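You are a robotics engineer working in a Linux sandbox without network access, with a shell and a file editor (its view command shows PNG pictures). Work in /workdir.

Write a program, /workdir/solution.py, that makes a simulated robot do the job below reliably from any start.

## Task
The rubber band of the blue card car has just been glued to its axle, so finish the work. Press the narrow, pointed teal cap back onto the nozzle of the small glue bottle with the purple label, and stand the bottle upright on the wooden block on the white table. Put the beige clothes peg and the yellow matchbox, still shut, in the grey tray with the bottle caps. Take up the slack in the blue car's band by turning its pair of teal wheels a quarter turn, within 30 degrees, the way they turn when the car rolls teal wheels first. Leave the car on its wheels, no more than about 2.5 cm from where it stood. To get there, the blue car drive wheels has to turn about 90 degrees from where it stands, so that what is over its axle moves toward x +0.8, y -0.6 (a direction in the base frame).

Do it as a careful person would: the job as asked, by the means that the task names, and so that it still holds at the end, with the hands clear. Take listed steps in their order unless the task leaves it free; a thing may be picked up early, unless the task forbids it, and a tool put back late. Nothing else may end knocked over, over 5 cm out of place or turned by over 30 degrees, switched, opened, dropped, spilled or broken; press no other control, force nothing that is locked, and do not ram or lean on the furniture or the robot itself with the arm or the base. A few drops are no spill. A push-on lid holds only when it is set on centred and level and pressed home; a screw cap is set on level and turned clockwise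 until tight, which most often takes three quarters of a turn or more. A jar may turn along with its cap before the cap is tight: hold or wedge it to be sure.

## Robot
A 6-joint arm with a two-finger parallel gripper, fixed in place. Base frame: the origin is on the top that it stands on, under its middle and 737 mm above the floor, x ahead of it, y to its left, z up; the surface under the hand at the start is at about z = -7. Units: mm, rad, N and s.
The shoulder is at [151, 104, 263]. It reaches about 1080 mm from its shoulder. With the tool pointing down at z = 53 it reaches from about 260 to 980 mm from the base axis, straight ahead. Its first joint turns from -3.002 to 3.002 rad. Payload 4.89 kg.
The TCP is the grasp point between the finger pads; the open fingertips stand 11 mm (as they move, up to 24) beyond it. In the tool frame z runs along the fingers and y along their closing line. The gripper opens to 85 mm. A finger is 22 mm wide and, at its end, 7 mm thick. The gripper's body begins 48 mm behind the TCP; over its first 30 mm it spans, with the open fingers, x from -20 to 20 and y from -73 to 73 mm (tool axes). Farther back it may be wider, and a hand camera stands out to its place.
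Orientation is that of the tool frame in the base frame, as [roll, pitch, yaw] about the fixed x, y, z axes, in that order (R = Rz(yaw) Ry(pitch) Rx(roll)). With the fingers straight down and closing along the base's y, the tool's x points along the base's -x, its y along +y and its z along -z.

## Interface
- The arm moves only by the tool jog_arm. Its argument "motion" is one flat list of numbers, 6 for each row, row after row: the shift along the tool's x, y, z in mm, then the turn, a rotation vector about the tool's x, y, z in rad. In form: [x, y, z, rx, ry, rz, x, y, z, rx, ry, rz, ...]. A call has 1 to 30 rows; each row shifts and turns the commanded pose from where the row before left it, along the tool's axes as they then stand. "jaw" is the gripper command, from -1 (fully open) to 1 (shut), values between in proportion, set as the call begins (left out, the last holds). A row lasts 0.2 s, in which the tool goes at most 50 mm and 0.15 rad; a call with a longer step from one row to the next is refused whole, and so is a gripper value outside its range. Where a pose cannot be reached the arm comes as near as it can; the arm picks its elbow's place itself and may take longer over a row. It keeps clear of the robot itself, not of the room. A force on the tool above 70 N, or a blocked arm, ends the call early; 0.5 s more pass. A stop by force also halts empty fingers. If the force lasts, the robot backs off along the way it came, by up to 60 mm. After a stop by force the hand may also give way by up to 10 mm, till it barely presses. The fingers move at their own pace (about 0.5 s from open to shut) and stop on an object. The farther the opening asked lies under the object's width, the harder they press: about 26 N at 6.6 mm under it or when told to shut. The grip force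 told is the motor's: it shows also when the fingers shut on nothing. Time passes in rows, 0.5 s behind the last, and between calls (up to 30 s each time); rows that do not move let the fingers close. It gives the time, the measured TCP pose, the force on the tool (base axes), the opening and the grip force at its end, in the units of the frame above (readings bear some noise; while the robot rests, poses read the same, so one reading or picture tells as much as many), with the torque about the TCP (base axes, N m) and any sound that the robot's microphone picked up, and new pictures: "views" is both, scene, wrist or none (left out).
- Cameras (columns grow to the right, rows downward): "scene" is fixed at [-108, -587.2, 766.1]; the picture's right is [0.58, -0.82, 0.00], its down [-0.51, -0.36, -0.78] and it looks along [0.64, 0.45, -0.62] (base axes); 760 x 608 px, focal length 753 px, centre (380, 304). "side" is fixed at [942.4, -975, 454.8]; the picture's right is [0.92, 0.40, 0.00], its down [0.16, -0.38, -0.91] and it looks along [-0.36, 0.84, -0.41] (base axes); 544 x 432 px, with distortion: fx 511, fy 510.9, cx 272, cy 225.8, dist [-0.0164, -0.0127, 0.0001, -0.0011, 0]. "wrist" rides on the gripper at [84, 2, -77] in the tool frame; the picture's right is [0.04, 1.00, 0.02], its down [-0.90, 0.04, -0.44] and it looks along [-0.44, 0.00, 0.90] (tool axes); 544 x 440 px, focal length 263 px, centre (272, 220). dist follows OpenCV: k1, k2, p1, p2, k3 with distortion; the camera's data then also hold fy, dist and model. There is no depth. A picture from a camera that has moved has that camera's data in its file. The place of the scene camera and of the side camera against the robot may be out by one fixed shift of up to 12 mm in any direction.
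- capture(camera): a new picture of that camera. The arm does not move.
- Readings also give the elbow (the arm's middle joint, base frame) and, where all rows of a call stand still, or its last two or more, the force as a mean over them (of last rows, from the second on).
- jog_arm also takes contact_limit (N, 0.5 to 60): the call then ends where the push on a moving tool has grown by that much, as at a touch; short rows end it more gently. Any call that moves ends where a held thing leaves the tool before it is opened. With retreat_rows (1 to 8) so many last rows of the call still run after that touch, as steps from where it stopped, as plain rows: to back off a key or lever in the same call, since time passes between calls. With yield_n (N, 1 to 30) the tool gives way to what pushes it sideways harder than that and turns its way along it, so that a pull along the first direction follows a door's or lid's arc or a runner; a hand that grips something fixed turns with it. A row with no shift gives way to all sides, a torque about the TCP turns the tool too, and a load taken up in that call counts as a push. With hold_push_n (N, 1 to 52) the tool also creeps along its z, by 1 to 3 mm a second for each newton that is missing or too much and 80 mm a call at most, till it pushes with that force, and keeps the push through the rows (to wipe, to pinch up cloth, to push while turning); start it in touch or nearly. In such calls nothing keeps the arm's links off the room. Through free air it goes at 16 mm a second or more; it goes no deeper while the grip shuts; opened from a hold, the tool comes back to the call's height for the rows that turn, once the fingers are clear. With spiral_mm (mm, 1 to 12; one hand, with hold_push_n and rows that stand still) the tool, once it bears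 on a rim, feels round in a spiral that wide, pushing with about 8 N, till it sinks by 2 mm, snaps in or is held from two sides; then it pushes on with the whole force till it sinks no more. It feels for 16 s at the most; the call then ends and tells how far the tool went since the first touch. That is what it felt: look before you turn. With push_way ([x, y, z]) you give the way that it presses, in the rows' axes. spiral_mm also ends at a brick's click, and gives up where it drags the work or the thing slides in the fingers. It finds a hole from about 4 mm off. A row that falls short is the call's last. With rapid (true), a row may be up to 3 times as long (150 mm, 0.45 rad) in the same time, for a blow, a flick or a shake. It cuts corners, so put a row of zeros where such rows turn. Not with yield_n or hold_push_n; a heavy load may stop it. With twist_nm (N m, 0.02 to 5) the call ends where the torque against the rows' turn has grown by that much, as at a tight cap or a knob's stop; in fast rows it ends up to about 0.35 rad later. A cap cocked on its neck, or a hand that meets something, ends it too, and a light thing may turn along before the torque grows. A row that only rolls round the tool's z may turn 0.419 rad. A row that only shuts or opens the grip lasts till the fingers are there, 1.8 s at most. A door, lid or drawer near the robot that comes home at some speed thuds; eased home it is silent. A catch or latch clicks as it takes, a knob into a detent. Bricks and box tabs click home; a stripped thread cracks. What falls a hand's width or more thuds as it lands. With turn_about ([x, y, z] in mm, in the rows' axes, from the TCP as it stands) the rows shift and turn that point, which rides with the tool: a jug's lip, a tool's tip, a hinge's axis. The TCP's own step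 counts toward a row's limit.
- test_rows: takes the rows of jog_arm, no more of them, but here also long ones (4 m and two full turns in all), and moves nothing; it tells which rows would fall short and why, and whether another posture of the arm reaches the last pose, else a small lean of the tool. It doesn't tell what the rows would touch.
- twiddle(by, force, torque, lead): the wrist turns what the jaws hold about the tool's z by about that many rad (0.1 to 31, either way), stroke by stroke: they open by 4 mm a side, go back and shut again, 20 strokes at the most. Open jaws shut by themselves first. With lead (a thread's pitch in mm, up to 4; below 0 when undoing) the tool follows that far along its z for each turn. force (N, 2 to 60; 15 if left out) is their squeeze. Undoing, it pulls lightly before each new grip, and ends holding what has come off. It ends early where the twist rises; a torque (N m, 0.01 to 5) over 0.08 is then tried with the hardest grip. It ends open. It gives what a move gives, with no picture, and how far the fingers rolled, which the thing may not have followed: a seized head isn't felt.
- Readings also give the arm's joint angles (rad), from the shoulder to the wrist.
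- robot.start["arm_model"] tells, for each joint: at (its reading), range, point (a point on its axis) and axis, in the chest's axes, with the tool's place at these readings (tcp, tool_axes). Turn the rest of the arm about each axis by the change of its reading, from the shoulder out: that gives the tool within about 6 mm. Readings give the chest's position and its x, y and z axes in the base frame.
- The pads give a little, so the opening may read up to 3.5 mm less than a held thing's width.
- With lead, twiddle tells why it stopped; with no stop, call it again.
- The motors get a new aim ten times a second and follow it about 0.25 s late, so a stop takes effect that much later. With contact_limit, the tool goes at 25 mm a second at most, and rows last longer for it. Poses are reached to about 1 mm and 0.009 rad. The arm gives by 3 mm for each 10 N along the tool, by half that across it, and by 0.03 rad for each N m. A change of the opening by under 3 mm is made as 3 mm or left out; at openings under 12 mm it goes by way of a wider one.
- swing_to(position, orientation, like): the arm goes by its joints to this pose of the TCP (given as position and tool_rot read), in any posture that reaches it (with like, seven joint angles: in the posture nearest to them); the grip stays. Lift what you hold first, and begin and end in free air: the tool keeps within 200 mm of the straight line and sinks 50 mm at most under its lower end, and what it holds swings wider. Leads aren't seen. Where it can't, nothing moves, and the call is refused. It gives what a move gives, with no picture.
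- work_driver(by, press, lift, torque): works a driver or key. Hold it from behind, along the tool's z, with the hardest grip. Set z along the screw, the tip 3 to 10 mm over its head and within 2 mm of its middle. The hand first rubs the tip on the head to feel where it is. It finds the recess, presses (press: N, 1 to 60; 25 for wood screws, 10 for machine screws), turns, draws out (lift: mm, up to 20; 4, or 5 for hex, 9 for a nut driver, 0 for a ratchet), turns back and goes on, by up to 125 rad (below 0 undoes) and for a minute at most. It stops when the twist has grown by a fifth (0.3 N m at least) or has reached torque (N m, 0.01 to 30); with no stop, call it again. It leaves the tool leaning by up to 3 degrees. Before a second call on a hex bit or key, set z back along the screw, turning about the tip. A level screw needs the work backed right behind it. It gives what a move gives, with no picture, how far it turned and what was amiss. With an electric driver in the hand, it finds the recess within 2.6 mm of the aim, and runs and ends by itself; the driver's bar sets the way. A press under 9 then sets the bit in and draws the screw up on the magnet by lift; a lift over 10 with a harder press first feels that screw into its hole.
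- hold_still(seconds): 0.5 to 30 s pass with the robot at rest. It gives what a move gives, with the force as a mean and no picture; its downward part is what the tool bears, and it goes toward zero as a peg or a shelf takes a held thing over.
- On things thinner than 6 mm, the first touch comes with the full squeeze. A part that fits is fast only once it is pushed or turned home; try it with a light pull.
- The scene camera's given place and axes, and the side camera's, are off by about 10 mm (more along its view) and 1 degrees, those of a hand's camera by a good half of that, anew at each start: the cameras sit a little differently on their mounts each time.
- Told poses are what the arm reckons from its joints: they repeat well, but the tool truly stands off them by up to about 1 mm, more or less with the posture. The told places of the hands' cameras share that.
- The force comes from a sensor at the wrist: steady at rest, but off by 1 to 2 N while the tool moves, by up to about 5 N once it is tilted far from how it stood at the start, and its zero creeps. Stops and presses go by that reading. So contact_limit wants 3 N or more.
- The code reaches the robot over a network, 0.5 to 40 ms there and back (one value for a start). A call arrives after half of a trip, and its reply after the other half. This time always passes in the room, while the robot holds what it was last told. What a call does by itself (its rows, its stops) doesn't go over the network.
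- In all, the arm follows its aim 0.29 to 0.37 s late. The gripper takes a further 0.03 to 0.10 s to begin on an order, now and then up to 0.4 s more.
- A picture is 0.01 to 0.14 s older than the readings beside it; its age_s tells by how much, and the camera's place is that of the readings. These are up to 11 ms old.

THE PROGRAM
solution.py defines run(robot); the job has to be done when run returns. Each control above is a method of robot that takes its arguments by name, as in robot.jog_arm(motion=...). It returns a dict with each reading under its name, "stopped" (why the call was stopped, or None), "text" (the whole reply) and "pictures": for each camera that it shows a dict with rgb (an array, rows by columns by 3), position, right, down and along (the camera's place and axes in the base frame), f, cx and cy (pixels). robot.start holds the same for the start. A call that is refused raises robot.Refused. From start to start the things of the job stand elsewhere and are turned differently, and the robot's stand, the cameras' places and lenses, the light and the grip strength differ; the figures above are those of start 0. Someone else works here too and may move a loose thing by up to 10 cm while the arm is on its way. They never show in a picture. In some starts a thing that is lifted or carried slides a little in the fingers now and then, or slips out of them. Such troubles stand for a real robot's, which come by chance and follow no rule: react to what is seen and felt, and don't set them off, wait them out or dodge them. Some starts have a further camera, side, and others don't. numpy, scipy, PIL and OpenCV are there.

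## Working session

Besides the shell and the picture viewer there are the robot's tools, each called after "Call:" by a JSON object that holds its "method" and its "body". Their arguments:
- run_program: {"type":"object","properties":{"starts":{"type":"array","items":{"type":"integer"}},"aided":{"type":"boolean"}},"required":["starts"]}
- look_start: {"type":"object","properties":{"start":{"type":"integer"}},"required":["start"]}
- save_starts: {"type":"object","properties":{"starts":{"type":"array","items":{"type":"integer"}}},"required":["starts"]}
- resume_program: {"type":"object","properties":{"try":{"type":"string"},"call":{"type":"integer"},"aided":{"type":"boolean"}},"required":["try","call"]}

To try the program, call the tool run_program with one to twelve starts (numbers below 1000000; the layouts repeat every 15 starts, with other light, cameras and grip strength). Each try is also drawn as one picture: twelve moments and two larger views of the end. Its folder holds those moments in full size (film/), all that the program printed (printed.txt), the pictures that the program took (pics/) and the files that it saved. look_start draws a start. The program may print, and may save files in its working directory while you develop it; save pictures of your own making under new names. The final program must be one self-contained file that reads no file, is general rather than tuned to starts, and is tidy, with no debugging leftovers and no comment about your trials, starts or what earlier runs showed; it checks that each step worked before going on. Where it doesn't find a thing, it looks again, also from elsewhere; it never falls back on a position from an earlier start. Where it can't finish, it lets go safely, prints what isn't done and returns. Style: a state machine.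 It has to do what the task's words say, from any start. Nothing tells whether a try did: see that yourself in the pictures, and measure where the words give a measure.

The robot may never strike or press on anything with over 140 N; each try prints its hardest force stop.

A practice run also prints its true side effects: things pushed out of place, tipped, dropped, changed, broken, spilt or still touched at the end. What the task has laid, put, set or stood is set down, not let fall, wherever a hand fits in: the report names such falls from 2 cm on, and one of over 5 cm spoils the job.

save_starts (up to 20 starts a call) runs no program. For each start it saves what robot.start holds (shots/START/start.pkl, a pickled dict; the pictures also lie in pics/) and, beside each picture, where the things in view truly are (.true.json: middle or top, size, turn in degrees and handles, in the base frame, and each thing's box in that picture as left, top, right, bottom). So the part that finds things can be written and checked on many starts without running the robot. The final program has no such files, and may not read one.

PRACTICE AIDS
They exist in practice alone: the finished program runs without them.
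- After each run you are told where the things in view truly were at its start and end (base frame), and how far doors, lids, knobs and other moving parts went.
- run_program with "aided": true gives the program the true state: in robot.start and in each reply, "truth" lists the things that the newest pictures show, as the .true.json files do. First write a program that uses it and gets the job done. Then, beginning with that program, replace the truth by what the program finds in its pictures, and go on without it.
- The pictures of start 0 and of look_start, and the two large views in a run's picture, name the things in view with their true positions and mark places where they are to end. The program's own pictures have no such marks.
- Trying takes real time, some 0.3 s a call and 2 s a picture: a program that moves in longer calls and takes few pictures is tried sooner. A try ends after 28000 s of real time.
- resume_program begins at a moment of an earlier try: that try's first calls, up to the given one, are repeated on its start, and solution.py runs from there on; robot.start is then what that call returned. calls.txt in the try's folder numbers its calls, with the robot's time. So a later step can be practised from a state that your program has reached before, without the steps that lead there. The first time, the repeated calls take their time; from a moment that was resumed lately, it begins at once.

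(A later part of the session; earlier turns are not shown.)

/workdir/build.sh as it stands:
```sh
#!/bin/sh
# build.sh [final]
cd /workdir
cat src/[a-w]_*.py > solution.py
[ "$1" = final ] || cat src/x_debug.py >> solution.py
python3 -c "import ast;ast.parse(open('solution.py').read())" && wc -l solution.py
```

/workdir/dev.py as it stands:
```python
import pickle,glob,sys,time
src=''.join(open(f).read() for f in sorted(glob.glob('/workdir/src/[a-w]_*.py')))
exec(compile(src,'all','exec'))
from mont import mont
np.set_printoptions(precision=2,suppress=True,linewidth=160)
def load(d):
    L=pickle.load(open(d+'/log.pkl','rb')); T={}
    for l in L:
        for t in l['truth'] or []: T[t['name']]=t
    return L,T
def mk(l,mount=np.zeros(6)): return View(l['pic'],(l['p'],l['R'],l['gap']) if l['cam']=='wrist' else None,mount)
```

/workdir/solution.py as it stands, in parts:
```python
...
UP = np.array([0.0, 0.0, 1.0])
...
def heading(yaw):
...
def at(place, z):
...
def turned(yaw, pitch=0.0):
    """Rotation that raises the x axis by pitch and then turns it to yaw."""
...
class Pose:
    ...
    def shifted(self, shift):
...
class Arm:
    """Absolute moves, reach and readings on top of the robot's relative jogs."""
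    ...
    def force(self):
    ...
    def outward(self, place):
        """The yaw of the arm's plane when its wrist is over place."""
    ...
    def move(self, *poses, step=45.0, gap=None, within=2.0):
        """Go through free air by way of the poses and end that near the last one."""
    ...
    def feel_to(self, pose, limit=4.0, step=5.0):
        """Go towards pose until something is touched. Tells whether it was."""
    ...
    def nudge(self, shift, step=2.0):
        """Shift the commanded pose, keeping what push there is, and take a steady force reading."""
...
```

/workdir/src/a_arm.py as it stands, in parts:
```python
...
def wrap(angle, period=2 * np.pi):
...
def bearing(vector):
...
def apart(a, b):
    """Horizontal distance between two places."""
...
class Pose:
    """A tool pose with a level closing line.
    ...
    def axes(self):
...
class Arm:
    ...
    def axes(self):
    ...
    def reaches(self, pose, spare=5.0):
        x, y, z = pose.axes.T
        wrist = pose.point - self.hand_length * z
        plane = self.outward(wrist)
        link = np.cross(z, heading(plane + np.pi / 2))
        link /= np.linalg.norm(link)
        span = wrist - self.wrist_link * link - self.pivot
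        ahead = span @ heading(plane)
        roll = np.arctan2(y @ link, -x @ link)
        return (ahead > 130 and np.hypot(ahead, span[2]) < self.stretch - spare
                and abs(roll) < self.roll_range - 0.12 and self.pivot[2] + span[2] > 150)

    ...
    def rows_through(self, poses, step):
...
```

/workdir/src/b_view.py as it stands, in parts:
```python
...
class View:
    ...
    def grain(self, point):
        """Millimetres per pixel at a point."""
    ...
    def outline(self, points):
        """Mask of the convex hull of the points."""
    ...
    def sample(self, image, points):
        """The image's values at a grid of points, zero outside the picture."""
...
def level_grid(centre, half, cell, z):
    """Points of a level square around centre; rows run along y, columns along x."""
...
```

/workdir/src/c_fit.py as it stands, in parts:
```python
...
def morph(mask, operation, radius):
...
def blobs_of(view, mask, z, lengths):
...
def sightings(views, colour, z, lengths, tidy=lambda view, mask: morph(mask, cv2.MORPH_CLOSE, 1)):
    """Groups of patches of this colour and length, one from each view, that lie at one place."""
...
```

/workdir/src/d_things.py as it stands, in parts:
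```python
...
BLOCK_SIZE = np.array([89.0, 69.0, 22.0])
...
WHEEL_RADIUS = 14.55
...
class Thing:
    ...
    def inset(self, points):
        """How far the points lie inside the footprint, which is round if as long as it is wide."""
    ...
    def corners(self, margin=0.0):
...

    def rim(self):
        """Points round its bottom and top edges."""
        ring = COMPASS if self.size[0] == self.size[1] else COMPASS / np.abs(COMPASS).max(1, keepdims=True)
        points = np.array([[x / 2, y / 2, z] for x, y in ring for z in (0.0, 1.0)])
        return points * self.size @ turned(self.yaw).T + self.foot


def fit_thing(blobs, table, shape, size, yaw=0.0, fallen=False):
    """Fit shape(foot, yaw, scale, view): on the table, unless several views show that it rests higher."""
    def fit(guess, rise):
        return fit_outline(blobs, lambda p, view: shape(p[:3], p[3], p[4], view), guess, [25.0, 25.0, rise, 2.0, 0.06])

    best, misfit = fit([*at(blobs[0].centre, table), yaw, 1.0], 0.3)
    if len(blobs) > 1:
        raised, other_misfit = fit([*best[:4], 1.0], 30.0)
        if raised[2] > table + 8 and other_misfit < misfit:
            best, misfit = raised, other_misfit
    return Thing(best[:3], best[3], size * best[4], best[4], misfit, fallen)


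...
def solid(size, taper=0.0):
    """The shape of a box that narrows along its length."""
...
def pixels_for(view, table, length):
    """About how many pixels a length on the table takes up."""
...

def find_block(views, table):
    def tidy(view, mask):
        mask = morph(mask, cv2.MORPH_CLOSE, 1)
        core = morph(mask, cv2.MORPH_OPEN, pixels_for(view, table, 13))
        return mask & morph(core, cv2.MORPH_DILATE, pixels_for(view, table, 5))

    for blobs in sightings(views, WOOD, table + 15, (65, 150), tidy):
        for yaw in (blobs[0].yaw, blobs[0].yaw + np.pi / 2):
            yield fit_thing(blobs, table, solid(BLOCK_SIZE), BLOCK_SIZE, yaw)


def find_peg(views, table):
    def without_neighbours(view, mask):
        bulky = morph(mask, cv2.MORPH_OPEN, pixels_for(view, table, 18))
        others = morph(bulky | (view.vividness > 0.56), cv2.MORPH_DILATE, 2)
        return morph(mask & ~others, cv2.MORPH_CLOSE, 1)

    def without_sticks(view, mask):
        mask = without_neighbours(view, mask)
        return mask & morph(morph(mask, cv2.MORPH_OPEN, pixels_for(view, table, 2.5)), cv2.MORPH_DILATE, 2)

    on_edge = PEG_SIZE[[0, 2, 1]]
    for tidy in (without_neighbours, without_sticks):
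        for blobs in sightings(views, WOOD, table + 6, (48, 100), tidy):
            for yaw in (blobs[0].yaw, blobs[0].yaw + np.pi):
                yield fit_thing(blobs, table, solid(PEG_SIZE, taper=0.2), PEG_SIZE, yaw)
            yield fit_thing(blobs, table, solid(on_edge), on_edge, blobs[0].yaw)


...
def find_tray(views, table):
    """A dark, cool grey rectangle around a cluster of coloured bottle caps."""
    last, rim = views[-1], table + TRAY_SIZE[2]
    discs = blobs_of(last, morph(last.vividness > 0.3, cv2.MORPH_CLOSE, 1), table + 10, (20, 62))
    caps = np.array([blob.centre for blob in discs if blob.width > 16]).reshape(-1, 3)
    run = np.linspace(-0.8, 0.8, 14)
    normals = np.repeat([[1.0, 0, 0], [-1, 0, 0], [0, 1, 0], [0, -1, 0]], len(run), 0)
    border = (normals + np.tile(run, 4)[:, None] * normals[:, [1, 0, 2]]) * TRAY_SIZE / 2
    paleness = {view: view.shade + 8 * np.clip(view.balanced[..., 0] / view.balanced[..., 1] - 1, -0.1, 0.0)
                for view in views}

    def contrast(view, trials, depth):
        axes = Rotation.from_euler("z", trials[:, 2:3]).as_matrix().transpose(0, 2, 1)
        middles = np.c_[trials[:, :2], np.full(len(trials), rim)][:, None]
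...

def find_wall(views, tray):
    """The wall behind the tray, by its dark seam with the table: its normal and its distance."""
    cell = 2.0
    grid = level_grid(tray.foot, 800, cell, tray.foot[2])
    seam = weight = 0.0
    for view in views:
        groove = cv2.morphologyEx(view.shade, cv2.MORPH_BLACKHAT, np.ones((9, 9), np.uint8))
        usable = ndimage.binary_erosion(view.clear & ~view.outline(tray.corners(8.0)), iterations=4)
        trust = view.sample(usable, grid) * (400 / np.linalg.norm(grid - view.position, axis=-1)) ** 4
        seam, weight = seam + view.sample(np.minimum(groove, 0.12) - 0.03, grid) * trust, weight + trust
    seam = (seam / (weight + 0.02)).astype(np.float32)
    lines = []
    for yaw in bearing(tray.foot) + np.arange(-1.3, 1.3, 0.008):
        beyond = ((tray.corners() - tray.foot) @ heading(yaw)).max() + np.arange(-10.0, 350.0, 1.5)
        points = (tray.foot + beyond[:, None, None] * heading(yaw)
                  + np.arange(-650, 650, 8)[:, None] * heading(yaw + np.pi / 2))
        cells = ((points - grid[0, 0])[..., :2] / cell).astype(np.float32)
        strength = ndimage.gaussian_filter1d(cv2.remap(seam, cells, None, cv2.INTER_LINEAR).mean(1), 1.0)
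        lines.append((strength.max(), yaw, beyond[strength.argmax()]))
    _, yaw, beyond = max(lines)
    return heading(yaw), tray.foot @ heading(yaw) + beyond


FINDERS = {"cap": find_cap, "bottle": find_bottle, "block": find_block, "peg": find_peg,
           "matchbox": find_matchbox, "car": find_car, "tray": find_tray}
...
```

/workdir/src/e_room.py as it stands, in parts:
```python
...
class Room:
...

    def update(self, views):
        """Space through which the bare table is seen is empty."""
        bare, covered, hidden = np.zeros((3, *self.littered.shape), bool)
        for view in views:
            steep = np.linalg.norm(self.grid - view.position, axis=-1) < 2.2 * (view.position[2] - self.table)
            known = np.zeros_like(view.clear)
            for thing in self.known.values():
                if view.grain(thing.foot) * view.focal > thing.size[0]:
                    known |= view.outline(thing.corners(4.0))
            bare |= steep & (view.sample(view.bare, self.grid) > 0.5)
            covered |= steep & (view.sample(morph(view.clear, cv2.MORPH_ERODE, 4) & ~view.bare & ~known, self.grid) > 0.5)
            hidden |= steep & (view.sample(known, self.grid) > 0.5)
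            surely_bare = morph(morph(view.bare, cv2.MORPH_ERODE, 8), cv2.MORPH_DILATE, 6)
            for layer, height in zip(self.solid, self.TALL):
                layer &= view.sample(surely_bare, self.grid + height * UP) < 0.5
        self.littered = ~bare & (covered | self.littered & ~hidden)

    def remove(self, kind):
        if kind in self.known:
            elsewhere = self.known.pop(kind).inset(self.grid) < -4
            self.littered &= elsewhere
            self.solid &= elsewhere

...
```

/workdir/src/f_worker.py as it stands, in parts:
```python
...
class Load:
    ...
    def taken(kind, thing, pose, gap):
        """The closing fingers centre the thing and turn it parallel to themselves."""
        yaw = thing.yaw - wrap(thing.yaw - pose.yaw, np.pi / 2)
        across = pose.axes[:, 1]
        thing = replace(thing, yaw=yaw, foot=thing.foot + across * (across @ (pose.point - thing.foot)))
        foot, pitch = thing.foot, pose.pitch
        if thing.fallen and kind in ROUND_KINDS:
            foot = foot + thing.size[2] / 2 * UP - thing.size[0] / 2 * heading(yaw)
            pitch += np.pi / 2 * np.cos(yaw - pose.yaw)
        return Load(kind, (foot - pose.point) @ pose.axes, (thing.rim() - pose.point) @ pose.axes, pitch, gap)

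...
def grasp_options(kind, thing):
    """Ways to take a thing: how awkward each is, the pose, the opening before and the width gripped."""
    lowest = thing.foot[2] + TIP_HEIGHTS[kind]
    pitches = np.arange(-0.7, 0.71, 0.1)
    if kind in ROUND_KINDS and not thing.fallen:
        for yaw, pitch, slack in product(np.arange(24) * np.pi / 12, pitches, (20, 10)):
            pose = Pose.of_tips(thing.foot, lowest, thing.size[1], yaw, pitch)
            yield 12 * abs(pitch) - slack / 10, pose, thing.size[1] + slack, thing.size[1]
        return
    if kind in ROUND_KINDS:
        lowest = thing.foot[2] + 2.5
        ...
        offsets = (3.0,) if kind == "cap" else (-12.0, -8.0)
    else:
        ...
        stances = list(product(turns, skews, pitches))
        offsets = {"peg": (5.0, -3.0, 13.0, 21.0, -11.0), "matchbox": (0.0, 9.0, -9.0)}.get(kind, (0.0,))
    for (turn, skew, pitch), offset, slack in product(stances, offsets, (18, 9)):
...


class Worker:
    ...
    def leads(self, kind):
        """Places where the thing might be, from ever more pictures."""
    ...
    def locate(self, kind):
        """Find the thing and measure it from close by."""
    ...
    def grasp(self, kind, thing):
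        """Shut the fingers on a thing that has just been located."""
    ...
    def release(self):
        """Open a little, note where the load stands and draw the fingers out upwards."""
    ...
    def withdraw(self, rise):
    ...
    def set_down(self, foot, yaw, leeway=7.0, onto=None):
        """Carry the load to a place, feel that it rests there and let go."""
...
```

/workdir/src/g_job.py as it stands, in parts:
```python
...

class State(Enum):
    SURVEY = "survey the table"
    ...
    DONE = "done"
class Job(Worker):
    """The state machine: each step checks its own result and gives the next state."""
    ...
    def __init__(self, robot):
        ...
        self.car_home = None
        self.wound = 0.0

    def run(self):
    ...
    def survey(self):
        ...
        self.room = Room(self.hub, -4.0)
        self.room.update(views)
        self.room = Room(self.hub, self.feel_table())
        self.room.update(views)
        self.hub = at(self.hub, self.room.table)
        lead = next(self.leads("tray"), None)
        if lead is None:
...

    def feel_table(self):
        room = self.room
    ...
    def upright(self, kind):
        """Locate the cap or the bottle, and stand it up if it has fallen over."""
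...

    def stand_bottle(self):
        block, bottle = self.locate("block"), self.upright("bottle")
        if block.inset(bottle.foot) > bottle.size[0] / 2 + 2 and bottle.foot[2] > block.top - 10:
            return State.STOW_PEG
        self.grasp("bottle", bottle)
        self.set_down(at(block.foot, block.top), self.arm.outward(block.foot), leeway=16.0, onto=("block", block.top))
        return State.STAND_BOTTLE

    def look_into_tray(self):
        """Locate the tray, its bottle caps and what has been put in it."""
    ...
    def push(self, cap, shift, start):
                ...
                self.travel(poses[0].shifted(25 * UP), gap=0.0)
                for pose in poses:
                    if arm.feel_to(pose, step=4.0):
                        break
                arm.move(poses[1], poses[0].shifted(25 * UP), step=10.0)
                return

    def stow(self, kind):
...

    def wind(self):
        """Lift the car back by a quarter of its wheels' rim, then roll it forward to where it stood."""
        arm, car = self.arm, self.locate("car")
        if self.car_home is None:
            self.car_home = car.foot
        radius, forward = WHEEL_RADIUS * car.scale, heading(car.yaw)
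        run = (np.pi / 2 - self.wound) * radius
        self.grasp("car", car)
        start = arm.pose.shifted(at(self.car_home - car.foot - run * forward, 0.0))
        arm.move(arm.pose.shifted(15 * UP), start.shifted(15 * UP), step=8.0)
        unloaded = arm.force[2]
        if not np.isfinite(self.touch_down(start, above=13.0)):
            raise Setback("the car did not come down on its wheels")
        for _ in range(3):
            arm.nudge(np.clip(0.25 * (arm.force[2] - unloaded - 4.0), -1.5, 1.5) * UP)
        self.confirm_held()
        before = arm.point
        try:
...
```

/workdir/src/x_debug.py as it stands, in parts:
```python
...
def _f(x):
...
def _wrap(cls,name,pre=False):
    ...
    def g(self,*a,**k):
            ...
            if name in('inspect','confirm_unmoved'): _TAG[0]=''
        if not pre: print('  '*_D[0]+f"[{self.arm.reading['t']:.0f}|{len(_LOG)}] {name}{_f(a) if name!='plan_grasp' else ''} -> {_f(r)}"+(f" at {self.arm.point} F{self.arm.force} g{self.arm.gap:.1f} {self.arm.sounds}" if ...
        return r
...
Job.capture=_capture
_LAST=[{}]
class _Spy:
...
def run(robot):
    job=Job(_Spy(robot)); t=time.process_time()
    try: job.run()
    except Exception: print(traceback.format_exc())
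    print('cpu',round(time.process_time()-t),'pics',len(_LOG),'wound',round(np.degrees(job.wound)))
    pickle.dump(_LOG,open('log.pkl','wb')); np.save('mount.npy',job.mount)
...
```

```bash
cd /workdir && python3 - <<'EOF'
from dev import *
d='runs/007_start1'
L,T=load(d); m=np.load(d+'/mount.npy')
for i in (264,266,290,292):
    V=[mk(L[i],m),mk(L[i+1],m)]
    print(i,[(t.foot,t.misfit) for t in find_tray(V,-3.1)],[v.position for v in V])
    last=V[-1]
    print([(round(b.length),round(b.width)) for b in blobs_of(last, morph(last.vividness > 0.3, cv2.MORPH_CLOSE, 1), 7, (10, 200)) if apart(b.centre,(350,395))<110])
EOF
python3 mont.py runs/007_start1 264,265,72,73,77,78,83,84,235 3 0.8
```

```text
264 [] [array([316.05, 309.27, 258.64]), array([258.81, 377.62, 258.13])]
[(32, 29), (92, 48), (61, 30)]
266 [(array([377.81, 135.61,  -3.1 ]), np.float32(2.506986))] [array([288.76, 291.48, 258.74]), array([230.62, 360.22, 258.44])]
[(33, 30), (62, 30), (93, 48)]
290 [(array([349.79, 395.05,  -3.1 ]), np.float32(1.1055984))] [array([232.01, 360.32, 259.44]), array([287.45, 292.17, 259.34])]
[(35, 30), (61, 32), (31, 31), (80, 33)]
292 [] [array([259.59, 377.52, 259.23]), array([314.65, 309.46, 258.84])]
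[(32, 29), (59, 32), (91, 47)]
```

View /workdir/v/m.png

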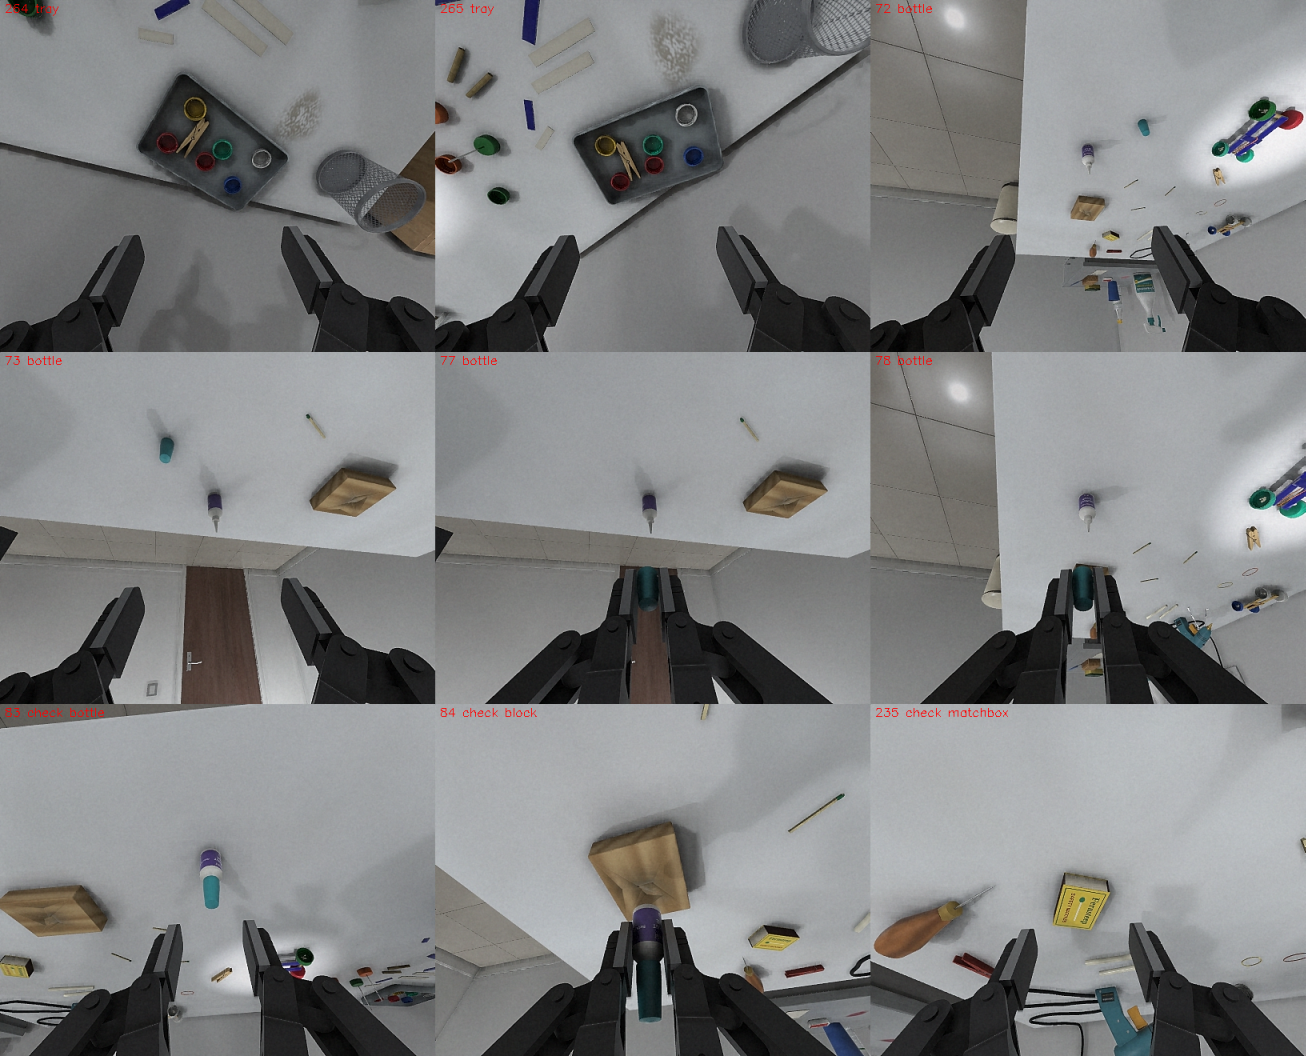

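```bash
cd /workdir && cat > ed.py <<'EOF'
def sub(f,*pairs):
    p='/workdir/src/'+f; s=open(p).read()
    for a,b in zip(pairs[::2],pairs[1::2]):
        assert s.count(a)==1,(f,s.count(a),a[:70]); s=s.replace(a,b)
    open(p,'w').write(s)
def span(f,a,b,new):
    p='/workdir/src/'+f; s=open(p).read(); i=s.index(a); j=s.index(b,i+1) if b else len(s)
    open(p,'w').write(s[:i]+new+s[j:])
EOF
python3 - <<'EOF'
from ed import *
span('d_things.py','    def rim(self)','\n\ndef fit_thing','''    def hull(self):
        """Points over its underside and round its top edge."""
        ring = COMPASS if self.size[0] == self.size[1] else COMPASS / np.abs(COMPASS).max(1, keepdims=True)
        points = [[x / 2, y / 2, z] for x, y in ring for z in (0.0, 1.0)] + [[x / 5, y / 5, 0.0] for x, y in ring[::4]]
        return np.array(points) * self.size @ turned(self.yaw).T + self.foot
''')
sub('d_things.py','''table + 10, (20, 62))
    caps = np.array([blob.centre for blob in discs if blob.width > 16]).reshape(-1, 3)
''','''table + 10, (20, 190))
    caps = np.array([blob.centre for blob in discs if 16 < blob.width < 125
                     for _ in range(1 + int(blob.length / 55))]).reshape(-1, 3)
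''')
span('d_things.py','def find_block','def find_peg','''def find_block(views, table):
    def tidy(view, mask):
        mask = morph(mask, cv2.MORPH_CLOSE, 1)
        bottle = morph(PURPLE.mask(view) | CAP_TEAL.mask(view), cv2.MORPH_OPEN, 1)
        whole = ndimage.binary_fill_holes(mask | morph(bottle, cv2.MORPH_DILATE, pixels_for(view, table, 9)))
        core = morph(whole, cv2.MORPH_OPEN, pixels_for(view, table, 13))
        return morph(mask & morph(core, cv2.MORPH_DILATE, pixels_for(view, table, 5)), cv2.MORPH_CLOSE,
                     pixels_for(view, table, 18))

    for blobs in sightings(views, WOOD, table + 15, (65, 150), tidy):
        for yaw in (blobs[0].yaw, blobs[0].yaw + np.pi / 2):
            yield fit_thing(blobs, table, solid(BLOCK_SIZE), BLOCK_SIZE, yaw)


''')
span('e_room.py','    def update','    def remove','''    def update(self, views, subject=None):
        """Space through which the bare table or the views' subject is seen is empty."""
        bare, covered, hidden = np.zeros((3, *self.littered.shape), bool)
        for view in views:
            steep = np.linalg.norm(self.grid - view.position, axis=-1) < 2.2 * (view.position[2] - self.table)
            known = np.zeros_like(view.clear)
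            for thing in self.known.values():
                if view.grain(thing.foot) * view.focal > thing.size[0]:
                    known |= view.outline(thing.corners(4.0))
            unknown = morph(view.clear, cv2.MORPH_ERODE, 4) & ~view.bare & ~known
            bare |= steep & (view.sample(view.bare, self.grid) > 0.5)
            covered |= steep & (view.sample(unknown, self.grid) > 0.5)
            hidden |= steep & (view.sample(known, self.grid) > 0.5)
            empty = view.bare | view.outline(subject.corners(6.0)) if subject else view.bare
            empty = morph(morph(empty, cv2.MORPH_ERODE, 8), cv2.MORPH_DILATE, 6)
            for layer, height in zip(self.solid, self.TALL):
                layer &= view.sample(empty, self.grid + height * UP) < 0.5
        self.littered = ~bare & (covered | self.littered & ~hidden)

''')
sub('f_worker.py','thing.rim()','thing.hull()','''        self.room.update(views)
        return''','''        self.room.update(views, self.room.known.get(kind))
        return''')
span('g_job.py','    def stand_bottle','    def look_into_tray','''    def stand_bottle(self):
        block, bottle = self.locate("block"), self.upright("bottle")
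        if block.inset(bottle.foot) > bottle.size[0] / 2 + 2 and bottle.foot[2] > block.top - 10:
            return State.STOW_PEG
        self.grasp("bottle", bottle)
        self.set_down(at(block.foot, block.top), self.arm.outward(block.foot), leeway=16.0, onto=("block", block.top))
        return State.STAND_BOTTLE

''')
sub('g_job.py','''                for pose in poses:
                    if arm.feel_to(pose, step=4.0):
                        break
                arm.move(poses[1], poses[0].shifted(25 * UP), step=10.0)
                return
''','''                if not any(arm.feel_to(pose, step=4.0) for pose in poses):
                    arm.move(poses[1], step=10.0)
                self.withdraw(25.0)
                return
''')
span('g_job.py','    def wind','\n\ndef run','''    def wind(self):
        """Roll the car on the table, teal wheels first, until it is seen to have gone far enough."""
        arm, car = self.arm, self.locate("car")
        if self.car_home is None:
            self.car_home = car.foot
        forward = heading(car.yaw)
        remaining = min(np.pi / 2 * WHEEL_RADIUS * car.scale, LONGEST_ROLL) - (car.foot - self.car_home) @ forward
        if abs(remaining) < 2.0:
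            return State.DONE
        self.grasp("car", car)
        unloaded = arm.force[2]
        for _ in range(3):
            arm.nudge(np.clip(0.25 * (arm.force[2] - unloaded - 4.5), -1.5, 1.5) * UP)
        arm.nudge(remaining * forward, step=1.5)
        self.release()
        return State.WIND
''')
sub('g_job.py','        self.wound = 0.0\n','','class State(Enum):','''LONGEST_ROLL = 21.0


class State(Enum):''')
sub('f_worker.py','"matchbox": (0.0, 9.0, -9.0)}.get(kind, (0.0,))','"matchbox": (0.0, 9.0, -9.0), "car": (6.0,)}[kind]')
sub('x_debug.py',",'wound',round(np.degrees(job.wound))","",'_LAST=[{}]','''_mv=Arm.move
def _move(self,*p,**k):
    try: return _mv(self,*p,**k)
    except Setback: print('MOVE',_f(p[-1]),_f(self.pose),self.reading['text'][:900]); raise
Arm.move=_move
_LAST=[{}]''',' {self.arm.sounds}"',' {self.arm.sounds if name==\'press_cap\' else \'\'}"',"    job=Job(_Spy(robot));","    Job.ATTEMPTS=3\n    job=Job(_Spy(robot));")
EOF
./build.sh; sed -i 's/^    try: job.run()/    try: job.survey()/' solution.py
```

```text
1591 solution.py
```

Call:
{"method": "run_program", "body": {"starts": [1], "aided": true}}

```text
start 1: the program ran to its end; ended at 59 s after 28 calls; force stops 0; side effects: none; picture: runs/009_start1/film.png
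truly, at the start (base frame, mm): instant glue bottle middle [329.0, -340.0, 29.0], turned -114.0 degrees; wooden block top top [505.0, -427.0, 18.0], turned -37.0 degrees; beige clothes peg middle [533.0, -129.0, 2.0], turned -169.0 degrees; cap tray middle [323.0, 388.0, 7.0], turned 117.0 degrees; matchbox middle [711.0, -437.0, 4.0], turned 16.0 degrees; blue car drive wheels middle [449.0, -111.0, 11.0], turned to 0.0 degrees (shut 0.0, open 360.0); pierced orange bottle cap middle [403.0, 112.0, 3.0], turned -45.0 degrees; rubber band car middle [419.0, -87.0, 13.0], turned -43.0 degrees; blue car front wheels middle [390.0, -62.0, 11.0], turned to 0.0 degrees (shut 0.0, open 360.0); rubber band middle [437.0, -96.0, 13.0]; pierced green bottle cap middle [451.0, 168.0, 3.0], turned -13.0 degrees; wheel and axle middle [331.0, 117.0, 28.0], turned -43.0 degrees; wheel and axle middle [368.0, 172.0, 28.0], turned -13.0 degrees; jaw of the beige clothes peg middle [529.0, -121.0, 2.0], turned to -0.0 degrees (shut 0.0, open 20.0); reed sleeve middle [292.0, 181.0, 0.0], turned 42.0 degrees; reed sleeve middle [274.0, 161.0, 0.0], turned -120.0 degrees
truly, at the end (base frame, mm): instant glue bottle middle [329.0, -340.0, 29.0], turned -114.0 degrees; wooden block top top [505.0, -427.0, 18.0], turned -37.0 degrees; beige clothes peg middle [533.0, -129.0, 2.0], turned -169.0 degrees; cap tray middle [323.0, 388.0, 7.0], turned 117.0 degrees; matchbox middle [711.0, -437.0, 4.0], turned 16.0 degrees; blue car drive wheels middle [449.0, -111.0, 11.0], turned to 0.0 degrees (shut 0.0, open 360.0); long card strip middle [237.0, 281.0, -2.0], turned -58.0 degrees; long card strip middle [267.0, 279.0, -2.0], turned -59.0 degrees; long card strip middle [201.0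, 256.0, -2.0], turned -15.0 degrees; long card strip middle [203.0, 194.0, -2.0], turned -73.0 degrees; short card strip middle [322.0, 233.0, -2.0], turned -4.0 degrees; reed sleeve middle [292.0, 181.0, 0.0], turned 42.0 degrees; bottle cap middle [319.0, 325.0, 6.0], turned -43.0 degrees; reed sleeve middle [274.0, 161.0, 0.0], turned -120.0 degrees; card offcut middle [170.0, 177.0, -2.0], turned -31.0 degrees; short card strip middle [352.0, 248.0, -2.0], turned -35.0 degrees
truly, parts that move: blue car drive wheels turns from 0 (shut) to 360 (open) degrees: 0 at the start, 0 to 0 on the way, 0 at the end; blue car front wheels turns from 0 (shut) to 360 (open) degrees: 0 at the start, 0 to 0 on the way, 0 at the end; jaw of the beige clothes peg turns from 0 (shut) to 20 (open) degrees: -0 at the start, -0 to -0 on the way, -0 at the end
[0] survey()
  [45|10] touch_down(P([ 354.2 -166.9   20.3] y-53 p0.00)) -> 0.80 at [ 354.3 -166.9   21.1] F[-0.2 -0.1  1.1] g0.0 
  [47|10] feel_table() -> -3.20
MOVE P([180.3 309.2 311.2] y24 p0.35) P([240.3 253.6 192.3] y9 p0.28) t: 58.5
position: [240.3, 253.6, 192.3]
tool_rot: [-3.14, 0.279, -2.988]
ft_force: [1.2, 0.3, -0.2]
moment: [-0.02, 0.13, -0.01]
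finger_gap: 85.1
grasp_force: 0.0
joint angles: [0.613, -0.384, 0.0, 2.67, 2.536, 1.696, 0.443]
elbow: [-73.8, -86.0, 657.0]
out of reach, approached as far as the arm can: row 1 (row 1: the arm would meet the robot's body; short by 36.0 mm and 0.07 rad)
joints allow a turn about the tool's z of: [2.618, 0.0]
chest position: [0.2, 0.1, 262.7]
chest axes: [[1.0, 0.0, 0.0], [0.0, 1.0, 0.0], [0.0, 0.0, 1.0]]
Traceback (most recent call last):
  File "solution.py", line 1587, in run
    try: job.survey()
         ~~~~~~~~~~^^
  File "solution.py", line 1559, in g
    try: r=f(self,*a,**k)
           ~^^^^^^^^^^^^^
  File "solution.py", line 1335, in survey
    views.append(self.look_at(lead, 0.0, 0.65, 450))
                 ~~~~~~~~~~~~^^^^^^^^^^^^^^^^^^^^^^
  File "solution.py", line 1081, in look_at
    self.travel(pose, gap)
    ~~~~~~~~~~~^^^^^^^^^^^
  File "solution.py", line 1052, in travel
    arm.move(*[arm.within_reach(pose) for pose in poses], goal, gap=gap, step=35.0 if self.load else 48.0)
    ~~~~~~~~^^^^^^^^^^^^^^^^^^^^^^^^^^^^^^^^^^^^^^^^^^^^^^^^^^^^^^^^^^^^^^^^^^^^^^^^^^^^^^^^^^^^^^^^^^^^^^
  File "solution.py", line 1576, in _move
    try: return _mv(self,*p,**k)
                ~~~^^^^^^^^^^^^^
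  File "solution.py", line 206, in move
    raise Setback("the arm did not get where it was sent")
<run_path>.Setback: the arm did not get where it was sent

cpu 8 pics 10
```

```bash
cd /workdir && cat src/a_arm.py > solution.py && cat >> solution.py <<'EOF'

import pickle
def run(robot):
    arm=Arm(robot); rng=np.random.default_rng(0); D=[]
    PP=[Pose(np.array([240.3,253.6,z]),np.radians(9),.28) for z in (150,192,230,270)]
    for i in range(1500):
        p=at(arm.pivot+rng.uniform(200,520)*heading(rng.uniform(-1.2,1.2)),rng.uniform(20,350))
        PP.append(Pose(p,arm.outward(p)+rng.uniform(-2.6,2.6)*rng.choice([.4,1]),rng.uniform(-.6,.7)))
    for i,P in enumerate(PP):
        rows=arm.rows_through([P],48)
        if len(rows)>30: continue
        o=robot.test_rows(motion=[float(v) for r_ in rows for v in r_])
        x,y,z=P.axes.T; w=P.point-arm.hand_length*z; r=apart(w,arm.pivot)
        pl=bearing(w-arm.pivot)-np.arcsin(min(1,134/r)); link=np.cross(z,heading(pl+np.pi/2)); link/=np.linalg.norm(link); sp=w-100*link-arm.pivot
        D.append((P.point,wrap(P.yaw-pl),P.pitch,r,sp@heading(pl),sp[2],arm.reaches(P),o['text']))
        if i<4: print(D[-1])
    pickle.dump(D,open('D.pkl','wb'))
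EOF
```

```text
(no output)
```

Call:
{"method": "run_program", "body": {"starts": [1], "aided": true}}

```text
start 1: the program ran to its end; ended at 38 s after 1504 calls; force stops 0; side effects: none; picture: runs/010_start1/film.png
truly, at the start (base frame, mm): instant glue bottle middle [329.0, -340.0, 29.0], turned -114.0 degrees; wooden block top top [505.0, -427.0, 18.0], turned -37.0 degrees; beige clothes peg middle [533.0, -129.0, 2.0], turned -169.0 degrees; cap tray middle [323.0, 388.0, 7.0], turned 117.0 degrees; matchbox middle [711.0, -437.0, 4.0], turned 16.0 degrees; blue car drive wheels middle [449.0, -111.0, 11.0], turned to 0.0 degrees (shut 0.0, open 360.0); pierced orange bottle cap middle [403.0, 112.0, 3.0], turned -45.0 degrees; rubber band car middle [419.0, -87.0, 13.0], turned -43.0 degrees; blue car front wheels middle [390.0, -62.0, 11.0], turned to 0.0 degrees (shut 0.0, open 360.0); rubber band middle [437.0, -96.0, 13.0]; pierced green bottle cap middle [451.0, 168.0, 3.0], turned -13.0 degrees; wheel and axle middle [331.0, 117.0, 28.0], turned -43.0 degrees; wheel and axle middle [368.0, 172.0, 28.0], turned -13.0 degrees; jaw of the beige clothes peg middle [529.0, -121.0, 2.0], turned to -0.0 degrees (shut 0.0, open 20.0); reed sleeve middle [292.0, 181.0, 0.0], turned 42.0 degrees; reed sleeve middle [274.0, 161.0, 0.0], turned -120.0 degrees
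truly, at the end (base frame, mm): instant glue bottle middle [329.0, -340.0, 29.0], turned -114.0 degrees; wooden block top top [505.0, -427.0, 18.0], turned -37.0 degrees; beige clothes peg middle [533.0, -129.0, 2.0], turned -169.0 degrees; cap tray middle [323.0, 388.0, 7.0], turned 117.0 degrees; matchbox middle [711.0, -437.0, 4.0], turned 16.0 degrees; blue car drive wheels middle [449.0, -111.0, 11.0], turned to 0.0 degrees (shut 0.0, open 360.0); pierced orange bottle cap middle [403.0, 112.0, 3.0], turned -45.0 degrees; rubber band car middle [419.0, -87.0, 13.0], turned -43.0 degrees; blue car front wheels middle [390.0, -62.0, 11.0], turned to 0.0 degrees (shut 0.0, open 360.0); rubber band middle [437.0, -96.0, 13.0]; pierced green bottle cap middle [451.0, 168.0, 3.0], turned -13.0 degrees; wheel and axle middle [331.0, 117.0, 28.0], turned -43.0 degrees; wheel and axle middle [368.0, 172.0, 28.0], turned -13.0 degrees; jaw of the beige clothes peg middle [529.0, -121.0, 2.0], turned to -0.0 degrees (shut 0.0, open 20.0); reed sleeve middle [292.0, 181.0, 0.0], turned 42.0 degrees; reed sleeve middle [274.0, 161.0, 0.0], turned -120.0 degrees
truly, parts that move: blue car drive wheels turns from 0 (shut) to 360 (open) degrees: 0 at the start, 0 to 0 on the way, 0 at the end; blue car front wheels turns from 0 (shut) to 360 (open) degrees: 0 at the start, 0 to 0 on the way, 0 at the end; jaw of the beige clothes peg turns from 0 (shut) to 20 (open) degrees: -0 at the start, -0 to -0 on the way, -0 at the end
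(array([240.3, 253.6, 150. ]), np.float64(-0.4523582125083152), 0.28, 268.47015067791614, np.float64(135.82310229353547), np.float64(94.8080163043395), np.True_, 'every row is in reach')
(array([240.3, 253.6, 192. ]), np.float64(-0.4523582125083152), 0.28, 268.47015067791614, np.float64(135.82310229353547), np.float64(136.8080163043395), np.True_, 'every row is in reach')
(array([240.3, 253.6, 230. ]), np.float64(-0.4523582125083152), 0.28, 268.47015067791614, np.float64(135.82310229353547), np.float64(174.8080163043395), np.True_, "would fall short: row 8 (row 8: the arm would meet the robot's body; short by 20.0 mm and 0.017 rad; no clear posture reaches the last pose from here; it does with the tool turned by [-0.209, 0.157, -0.052] rad about the base axes)")
(array([240.3, 253.6, 270. ]), np.float64(-0.4523582125083152), 0.28, 268.47015067791614, np.float64(135.82310229353547), np.float64(214.8080163043395), np.True_, "would fall short: row 7 (row 7: the arm would meet the robot's body; short by 26.0 mm and 0.017 rad; no clear posture reaches the last pose from here; it does with the tool turned by [-0.035, 0.262, 0.0] rad about the base axes)")
```

```bash
cd /workdir && python3 - <<'EOF'
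import pickle,numpy as np,glob
np.set_printoptions(precision=0,suppress=True)
D=pickle.load(open(sorted(glob.glob('runs/*/D.pkl'))[-1],'rb'))
bad=[d for d in D if 'short' in d[-1]]
print(len(D),len(bad),sum(d[6] for d in bad), sum((not d[6]) for d in D if 'short' not in d[-1]))
for d in sorted([d for d in bad if d[6]],key=lambda d:-d[4])[:40]: print(d[0],'dy %.2f p %.2f r %.0f ahead %.0f z %.0f span %.0f'%(*d[1:6],np.hypot(d[4],d[5])),d[-1][18:95])
EOF
```

```text
1504 240 36 116
[169. 259. 317.] dy 0.23 p -0.35 r 362 ahead 242 z 315 span 397 row 9 (row 9: the arm would meet the robot's body; short by 41.0 mm and 0.105
[236. 265. 293.] dy 1.67 p -0.22 r 330 ahead 202 z 264 span 332 row 17, 18, 19 (row 17: the arm would meet the robot's body; short by 7.0 mm 
[152. 209. 209.] dy -2.68 p 0.40 r 324 ahead 201 z 204 span 287 row 13, 14, 15, 16 (row 13: the arm would meet the robot's body; short by 6.0
[215. 301. 304.] dy 2.06 p -0.27 r 328 ahead 200 z 262 span 329 row 18, 19, 20, 21, 22, 23 (row 18: the arm would meet the robot's body; shor
[256. 290. 253.] dy -0.90 p 0.32 r 324 ahead 197 z 201 span 281 row 8 (row 8: the arm would meet the robot's body; short by 43.0 mm and 0.035
[231. 395. 339.] dy 0.90 p 0.55 r 313 ahead 190 z 247 span 311 row 13 (row 13: the arm would meet the robot's body; short by 19.0 mm and 0.0
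[ 220. -220.   60.] dy -0.29 p -0.26 r 315 ahead 189 z 56 span 197 row 15 (row 15: the arm would meet the robot's body; short by 12.0 mm and 0.0
[226. 299. 242.] dy -1.05 p 0.48 r 314 ahead 188 z 169 span 252 row 7, 8 (row 7: the arm would meet the robot's body; short by 45.0 mm and 0.
[219. 296. 248.] dy 0.19 p 0.09 r 314 ahead 185 z 217 span 285 row 8 (row 8: the arm would meet the robot's body; short by 29.0 mm and 0.07 
[ 230. -322.   52.] dy -0.66 p 0.50 r 299 ahead 175 z -38 span 179 row 12, 13, 14, 15 (row 12: the arm would meet the robot's body; short by 26.
[188. 238. 210.] dy 1.49 p -0.39 r 304 ahead 173 z 175 span 246 row 16, 17, 18, 19 (row 16: the arm would meet the robot's body; short by 16.
[161. 251. 206.] dy 0.73 p -0.14 r 302 ahead 171 z 193 span 258 row 11, 12 (row 11: the arm would meet the robot's body; short by 23.0 mm and
[234. 280. 303.] dy 2.08 p -0.55 r 299 ahead 171 z 217 span 277 row 18, 19, 20, 21, 22, 23, 24 (row 18: the arm would meet the robot's body; 
[ 191. -206.  171.] dy -0.53 p -0.60 r 287 ahead 167 z 159 span 231 row 20 (row 20: the arm would meet the robot's body; short by 7.0 mm and 0.03
[309. 201. 275.] dy -1.13 p 0.60 r 293 ahead 165 z 184 span 247 row 6 (row 6: the arm would meet the robot's body; short by 15.0 mm and 0.052
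[ 207. -199.   77.] dy -0.31 p -0.28 r 290 ahead 161 z 73 span 177 row 15 (row 15: the arm would meet the robot's body; short by 5.0 mm and 0.01
[ 190. -214.  347.] dy -0.59 p -0.57 r 283 ahead 161 z 335 span 371 row 21 (row 21: the arm would meet the robot's body; short by 7.0 mm and 0.05
[293.  -8.  63.] dy -1.72 p 0.70 r 288 ahead 156 z -2 span 156 row 11, 12, 13, 14 (row 11: the arm would meet the robot's body; short by 8.0
[208. 304. 206.] dy -0.78 p 0.55 r 278 ahead 152 z 108 span 187 row 7, 8, 9 (row 7: the arm would meet the robot's body; short by 10.0 mm and
[403.  20.  61.] dy -0.11 p 0.32 r 279 ahead 149 z -3 span 149 row 7 (row 7: the arm would meet the robot's body; short by 7.0 mm and 0.017 
[216. 328. 108.] dy 0.46 p 0.39 r 271 ahead 142 z 35 span 146 row 10 (row 10: the arm would meet the robot's body; short by 37.0 mm and 0.0
[363. 188.  60.] dy 0.63 p 0.35 r 273 ahead 142 z -4 span 142 row 8 (row 8: the arm would meet the robot's body; short by 27.0 mm and 0.052
[282. 157.  59.] dy -0.52 p -0.01 r 273 ahead 138 z 39 span 143 row 8 (row 8: the arm would meet the robot's body; short by 7.0 mm and 0.0 ra
[ 222. -131.   65.] dy 1.22 p -0.40 r 271 ahead 137 z 39 span 142 row 9 (row 9: the arm would meet the robot's body; short by 13.0 mm and 0.017
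[ 373. -103.   67.] dy -1.38 p -0.51 r 271 ahead 136 z 26 span 139 row 21 (row 21: the arm would meet the robot's body; short by 7.0 mm and 0.05
[240. 254. 230.] dy -0.45 p 0.28 r 268 ahead 136 z 175 span 221 row 8 (row 8: the arm would meet the robot's body; short by 20.0 mm and 0.017
[240. 254. 270.] dy -0.45 p 0.28 r 268 ahead 136 z 215 span 254 row 7 (row 7: the arm would meet the robot's body; short by 26.0 mm and 0.017
[ 241. -233.   72.] dy -1.71 p -0.15 r 271 ahead 135 z 47 span 143 row 25 (row 25: the arm would meet the robot's body; short by 17.0 mm and 0.1
[381. -73.  25.] dy 0.69 p 0.26 r 268 ahead 135 z -24 span 137 row 8 (row 8: the arm would meet the robot's body; short by 40.0 mm and 0.035
[436.  23.  65.] dy 1.00 p 0.52 r 266 ahead 134 z -16 span 135 row 6 (row 6: the arm would meet the robot's body; short by 33.0 mm and 0.07 
[299. 149.  73.] dy -0.70 p 0.13 r 269 ahead 134 z 41 span 140 row 8 (row 8: the arm would meet the robot's body; short by 14.0 mm and 0.017
[ 287. -132.   67.] dy 0.21 p -0.03 r 269 ahead 134 z 49 span 142 row 8 (row 8: the arm would meet the robot's body; short by 12.0 mm and 0.035
[282.  46.  32.] dy -0.53 p -0.55 r 257 ahead 131 z 22 span 133 row 12 (row 12: the arm would meet the robot's body; short by 21.0 mm and 0.0
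[ 257. -141.   28.] dy -0.27 p -0.15 r 266 ahead 131 z 19 span 132 row 11, 12 (row 11: the arm would meet the robot's body; short by 12.0 mm and
[156. 199.  71.] dy 0.75 p -0.19 r 265 ahead 130 z 59 span 143 row 11 (row 11: the arm would meet the robot's body; short by 41.0 mm and 0.1
[291.  37.  52.] dy -0.48 p -0.28 r 262 ahead 129 z 46 span 137 row 9 (row 9: the arm would meet the robot's body; short by 17.0 mm and 0.052
```

```bash
cd /workdir && python3 - <<'EOF'
from ed import *
sub('a_arm.py','''        return (ahead > 130 and np.hypot(ahead, span[2]) < self.stretch - spare
''','''        return (ahead > max(165, 110 + 0.55 * span[2]) and np.hypot(ahead, span[2]) < self.stretch - spare
''')
span('d_things.py','def find_wall','FINDERS =','''def find_wall(views, place):
    """The wall behind a place on the table, by its dark seam with the table: its normal and its distance."""
    cell = 2.0
    grid = level_grid(place, 900, cell, place[2])
    seam = weight = 0.0
    for view in views:
        groove = cv2.morphologyEx(view.shade, cv2.MORPH_BLACKHAT, np.ones((9, 9), np.uint8))
        usable = morph(view.clear & ~morph(~view.bare, cv2.MORPH_OPEN, 6), cv2.MORPH_ERODE, 4)
        trust = view.sample(usable, grid) * (400 / np.linalg.norm(grid - view.position, axis=-1)) ** 4
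        seam, weight = seam + view.sample(np.minimum(groove, 0.12) - 0.03, grid) * trust, weight + trust
    seam = (seam / (weight + 0.02)).astype(np.float32)
    beyond, along = np.arange(0.0, 450.0, 1.5), np.arange(-750, 750, 8)
    lines = []
    for yaw in bearing(place) + np.arange(-1.3, 1.3, 0.007):
        points = place + beyond[:, None, None] * heading(yaw) + along[:, None] * heading(yaw + np.pi / 2)
        cells = ((points - grid[0, 0])[..., :2] / cell).astype(np.float32)
        strength = ndimage.gaussian_filter1d(cv2.remap(seam, cells, None, cv2.INTER_LINEAR).mean(1), 1.5)
        lines.append((strength.max(), yaw, beyond[strength.argmax()]))
    _, yaw, distance = max(lines)
    return heading(yaw), place @ heading(yaw) + distance


''')
span('g_job.py','''        lead = next(self.leads("tray"), None)''','    def feel_table','''        normal, distance = find_wall(views, next(self.leads("tray"), self.hub))
        self.room.wall = normal, distance - 20
        tray = self.locate("tray")
        self.room.wall = find_wall(views + self.close_views["tray"], tray.foot)
        return State.SEAT_CAP

''')
EOF
cat > t_wall.py <<'EOF'
from dev import *
for d in sorted(glob.glob('runs/00[569]*')):
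    L,T=load(d); m=np.load(d+'/mount.npy'); z0=T['matchbox']['foot_top_z'][0]
    V=[mk(l,m) for l in L if l['tag'] in('cal','')]; V2=[mk(l,m) for l in L if l['tag'].startswith('cap tray')]
    p=at(T['cap tray']['centre'],z0); o=''
    for vv in (V,V+V2):
        n,dd=find_wall(vv,p); o+=' | %.1f %.1f'%(np.degrees(bearing(n)),dd-p@n)
    print(d,o)
EOF
python3 t_wall.py; ./build.sh
```

```text
runs/005_start0  | 50.5 73.5 | 50.5 75.0
runs/005_start1  | 47.1 105.0 | 47.5 102.0
runs/005_start10  | 91.1 105.0 | 91.1 106.5
runs/005_start14  | 95.7 109.5 | 95.7 109.5
runs/005_start3  | 84.3 106.5 | 84.7 103.5
runs/005_start7  | 88.6 93.0 | 88.6 93.0
runs/006_start17  | 47.5 76.5 | 47.9 75.0
runs/006_start19  | 95.7 114.0 | 95.7 114.0
runs/006_start20  | 84.9 76.5 | 85.3 75.0
runs/006_start21  | 85.2 120.0 | 85.6 114.0
runs/006_start23  | 88.0 88.5 | 88.0 88.5
runs/006_start24  | 51.8 132.0 | 51.8 132.0
runs/006_start26  | 86.5 70.5 | 86.5 70.5
runs/006_start27  | 83.3 109.5 | 83.3 108.0
runs/006_start28  | 94.6 114.0 | 95.0 112.5
runs/009_start1  | 47.1 105.0 | 47.1 105.0
1583 solution.py
```

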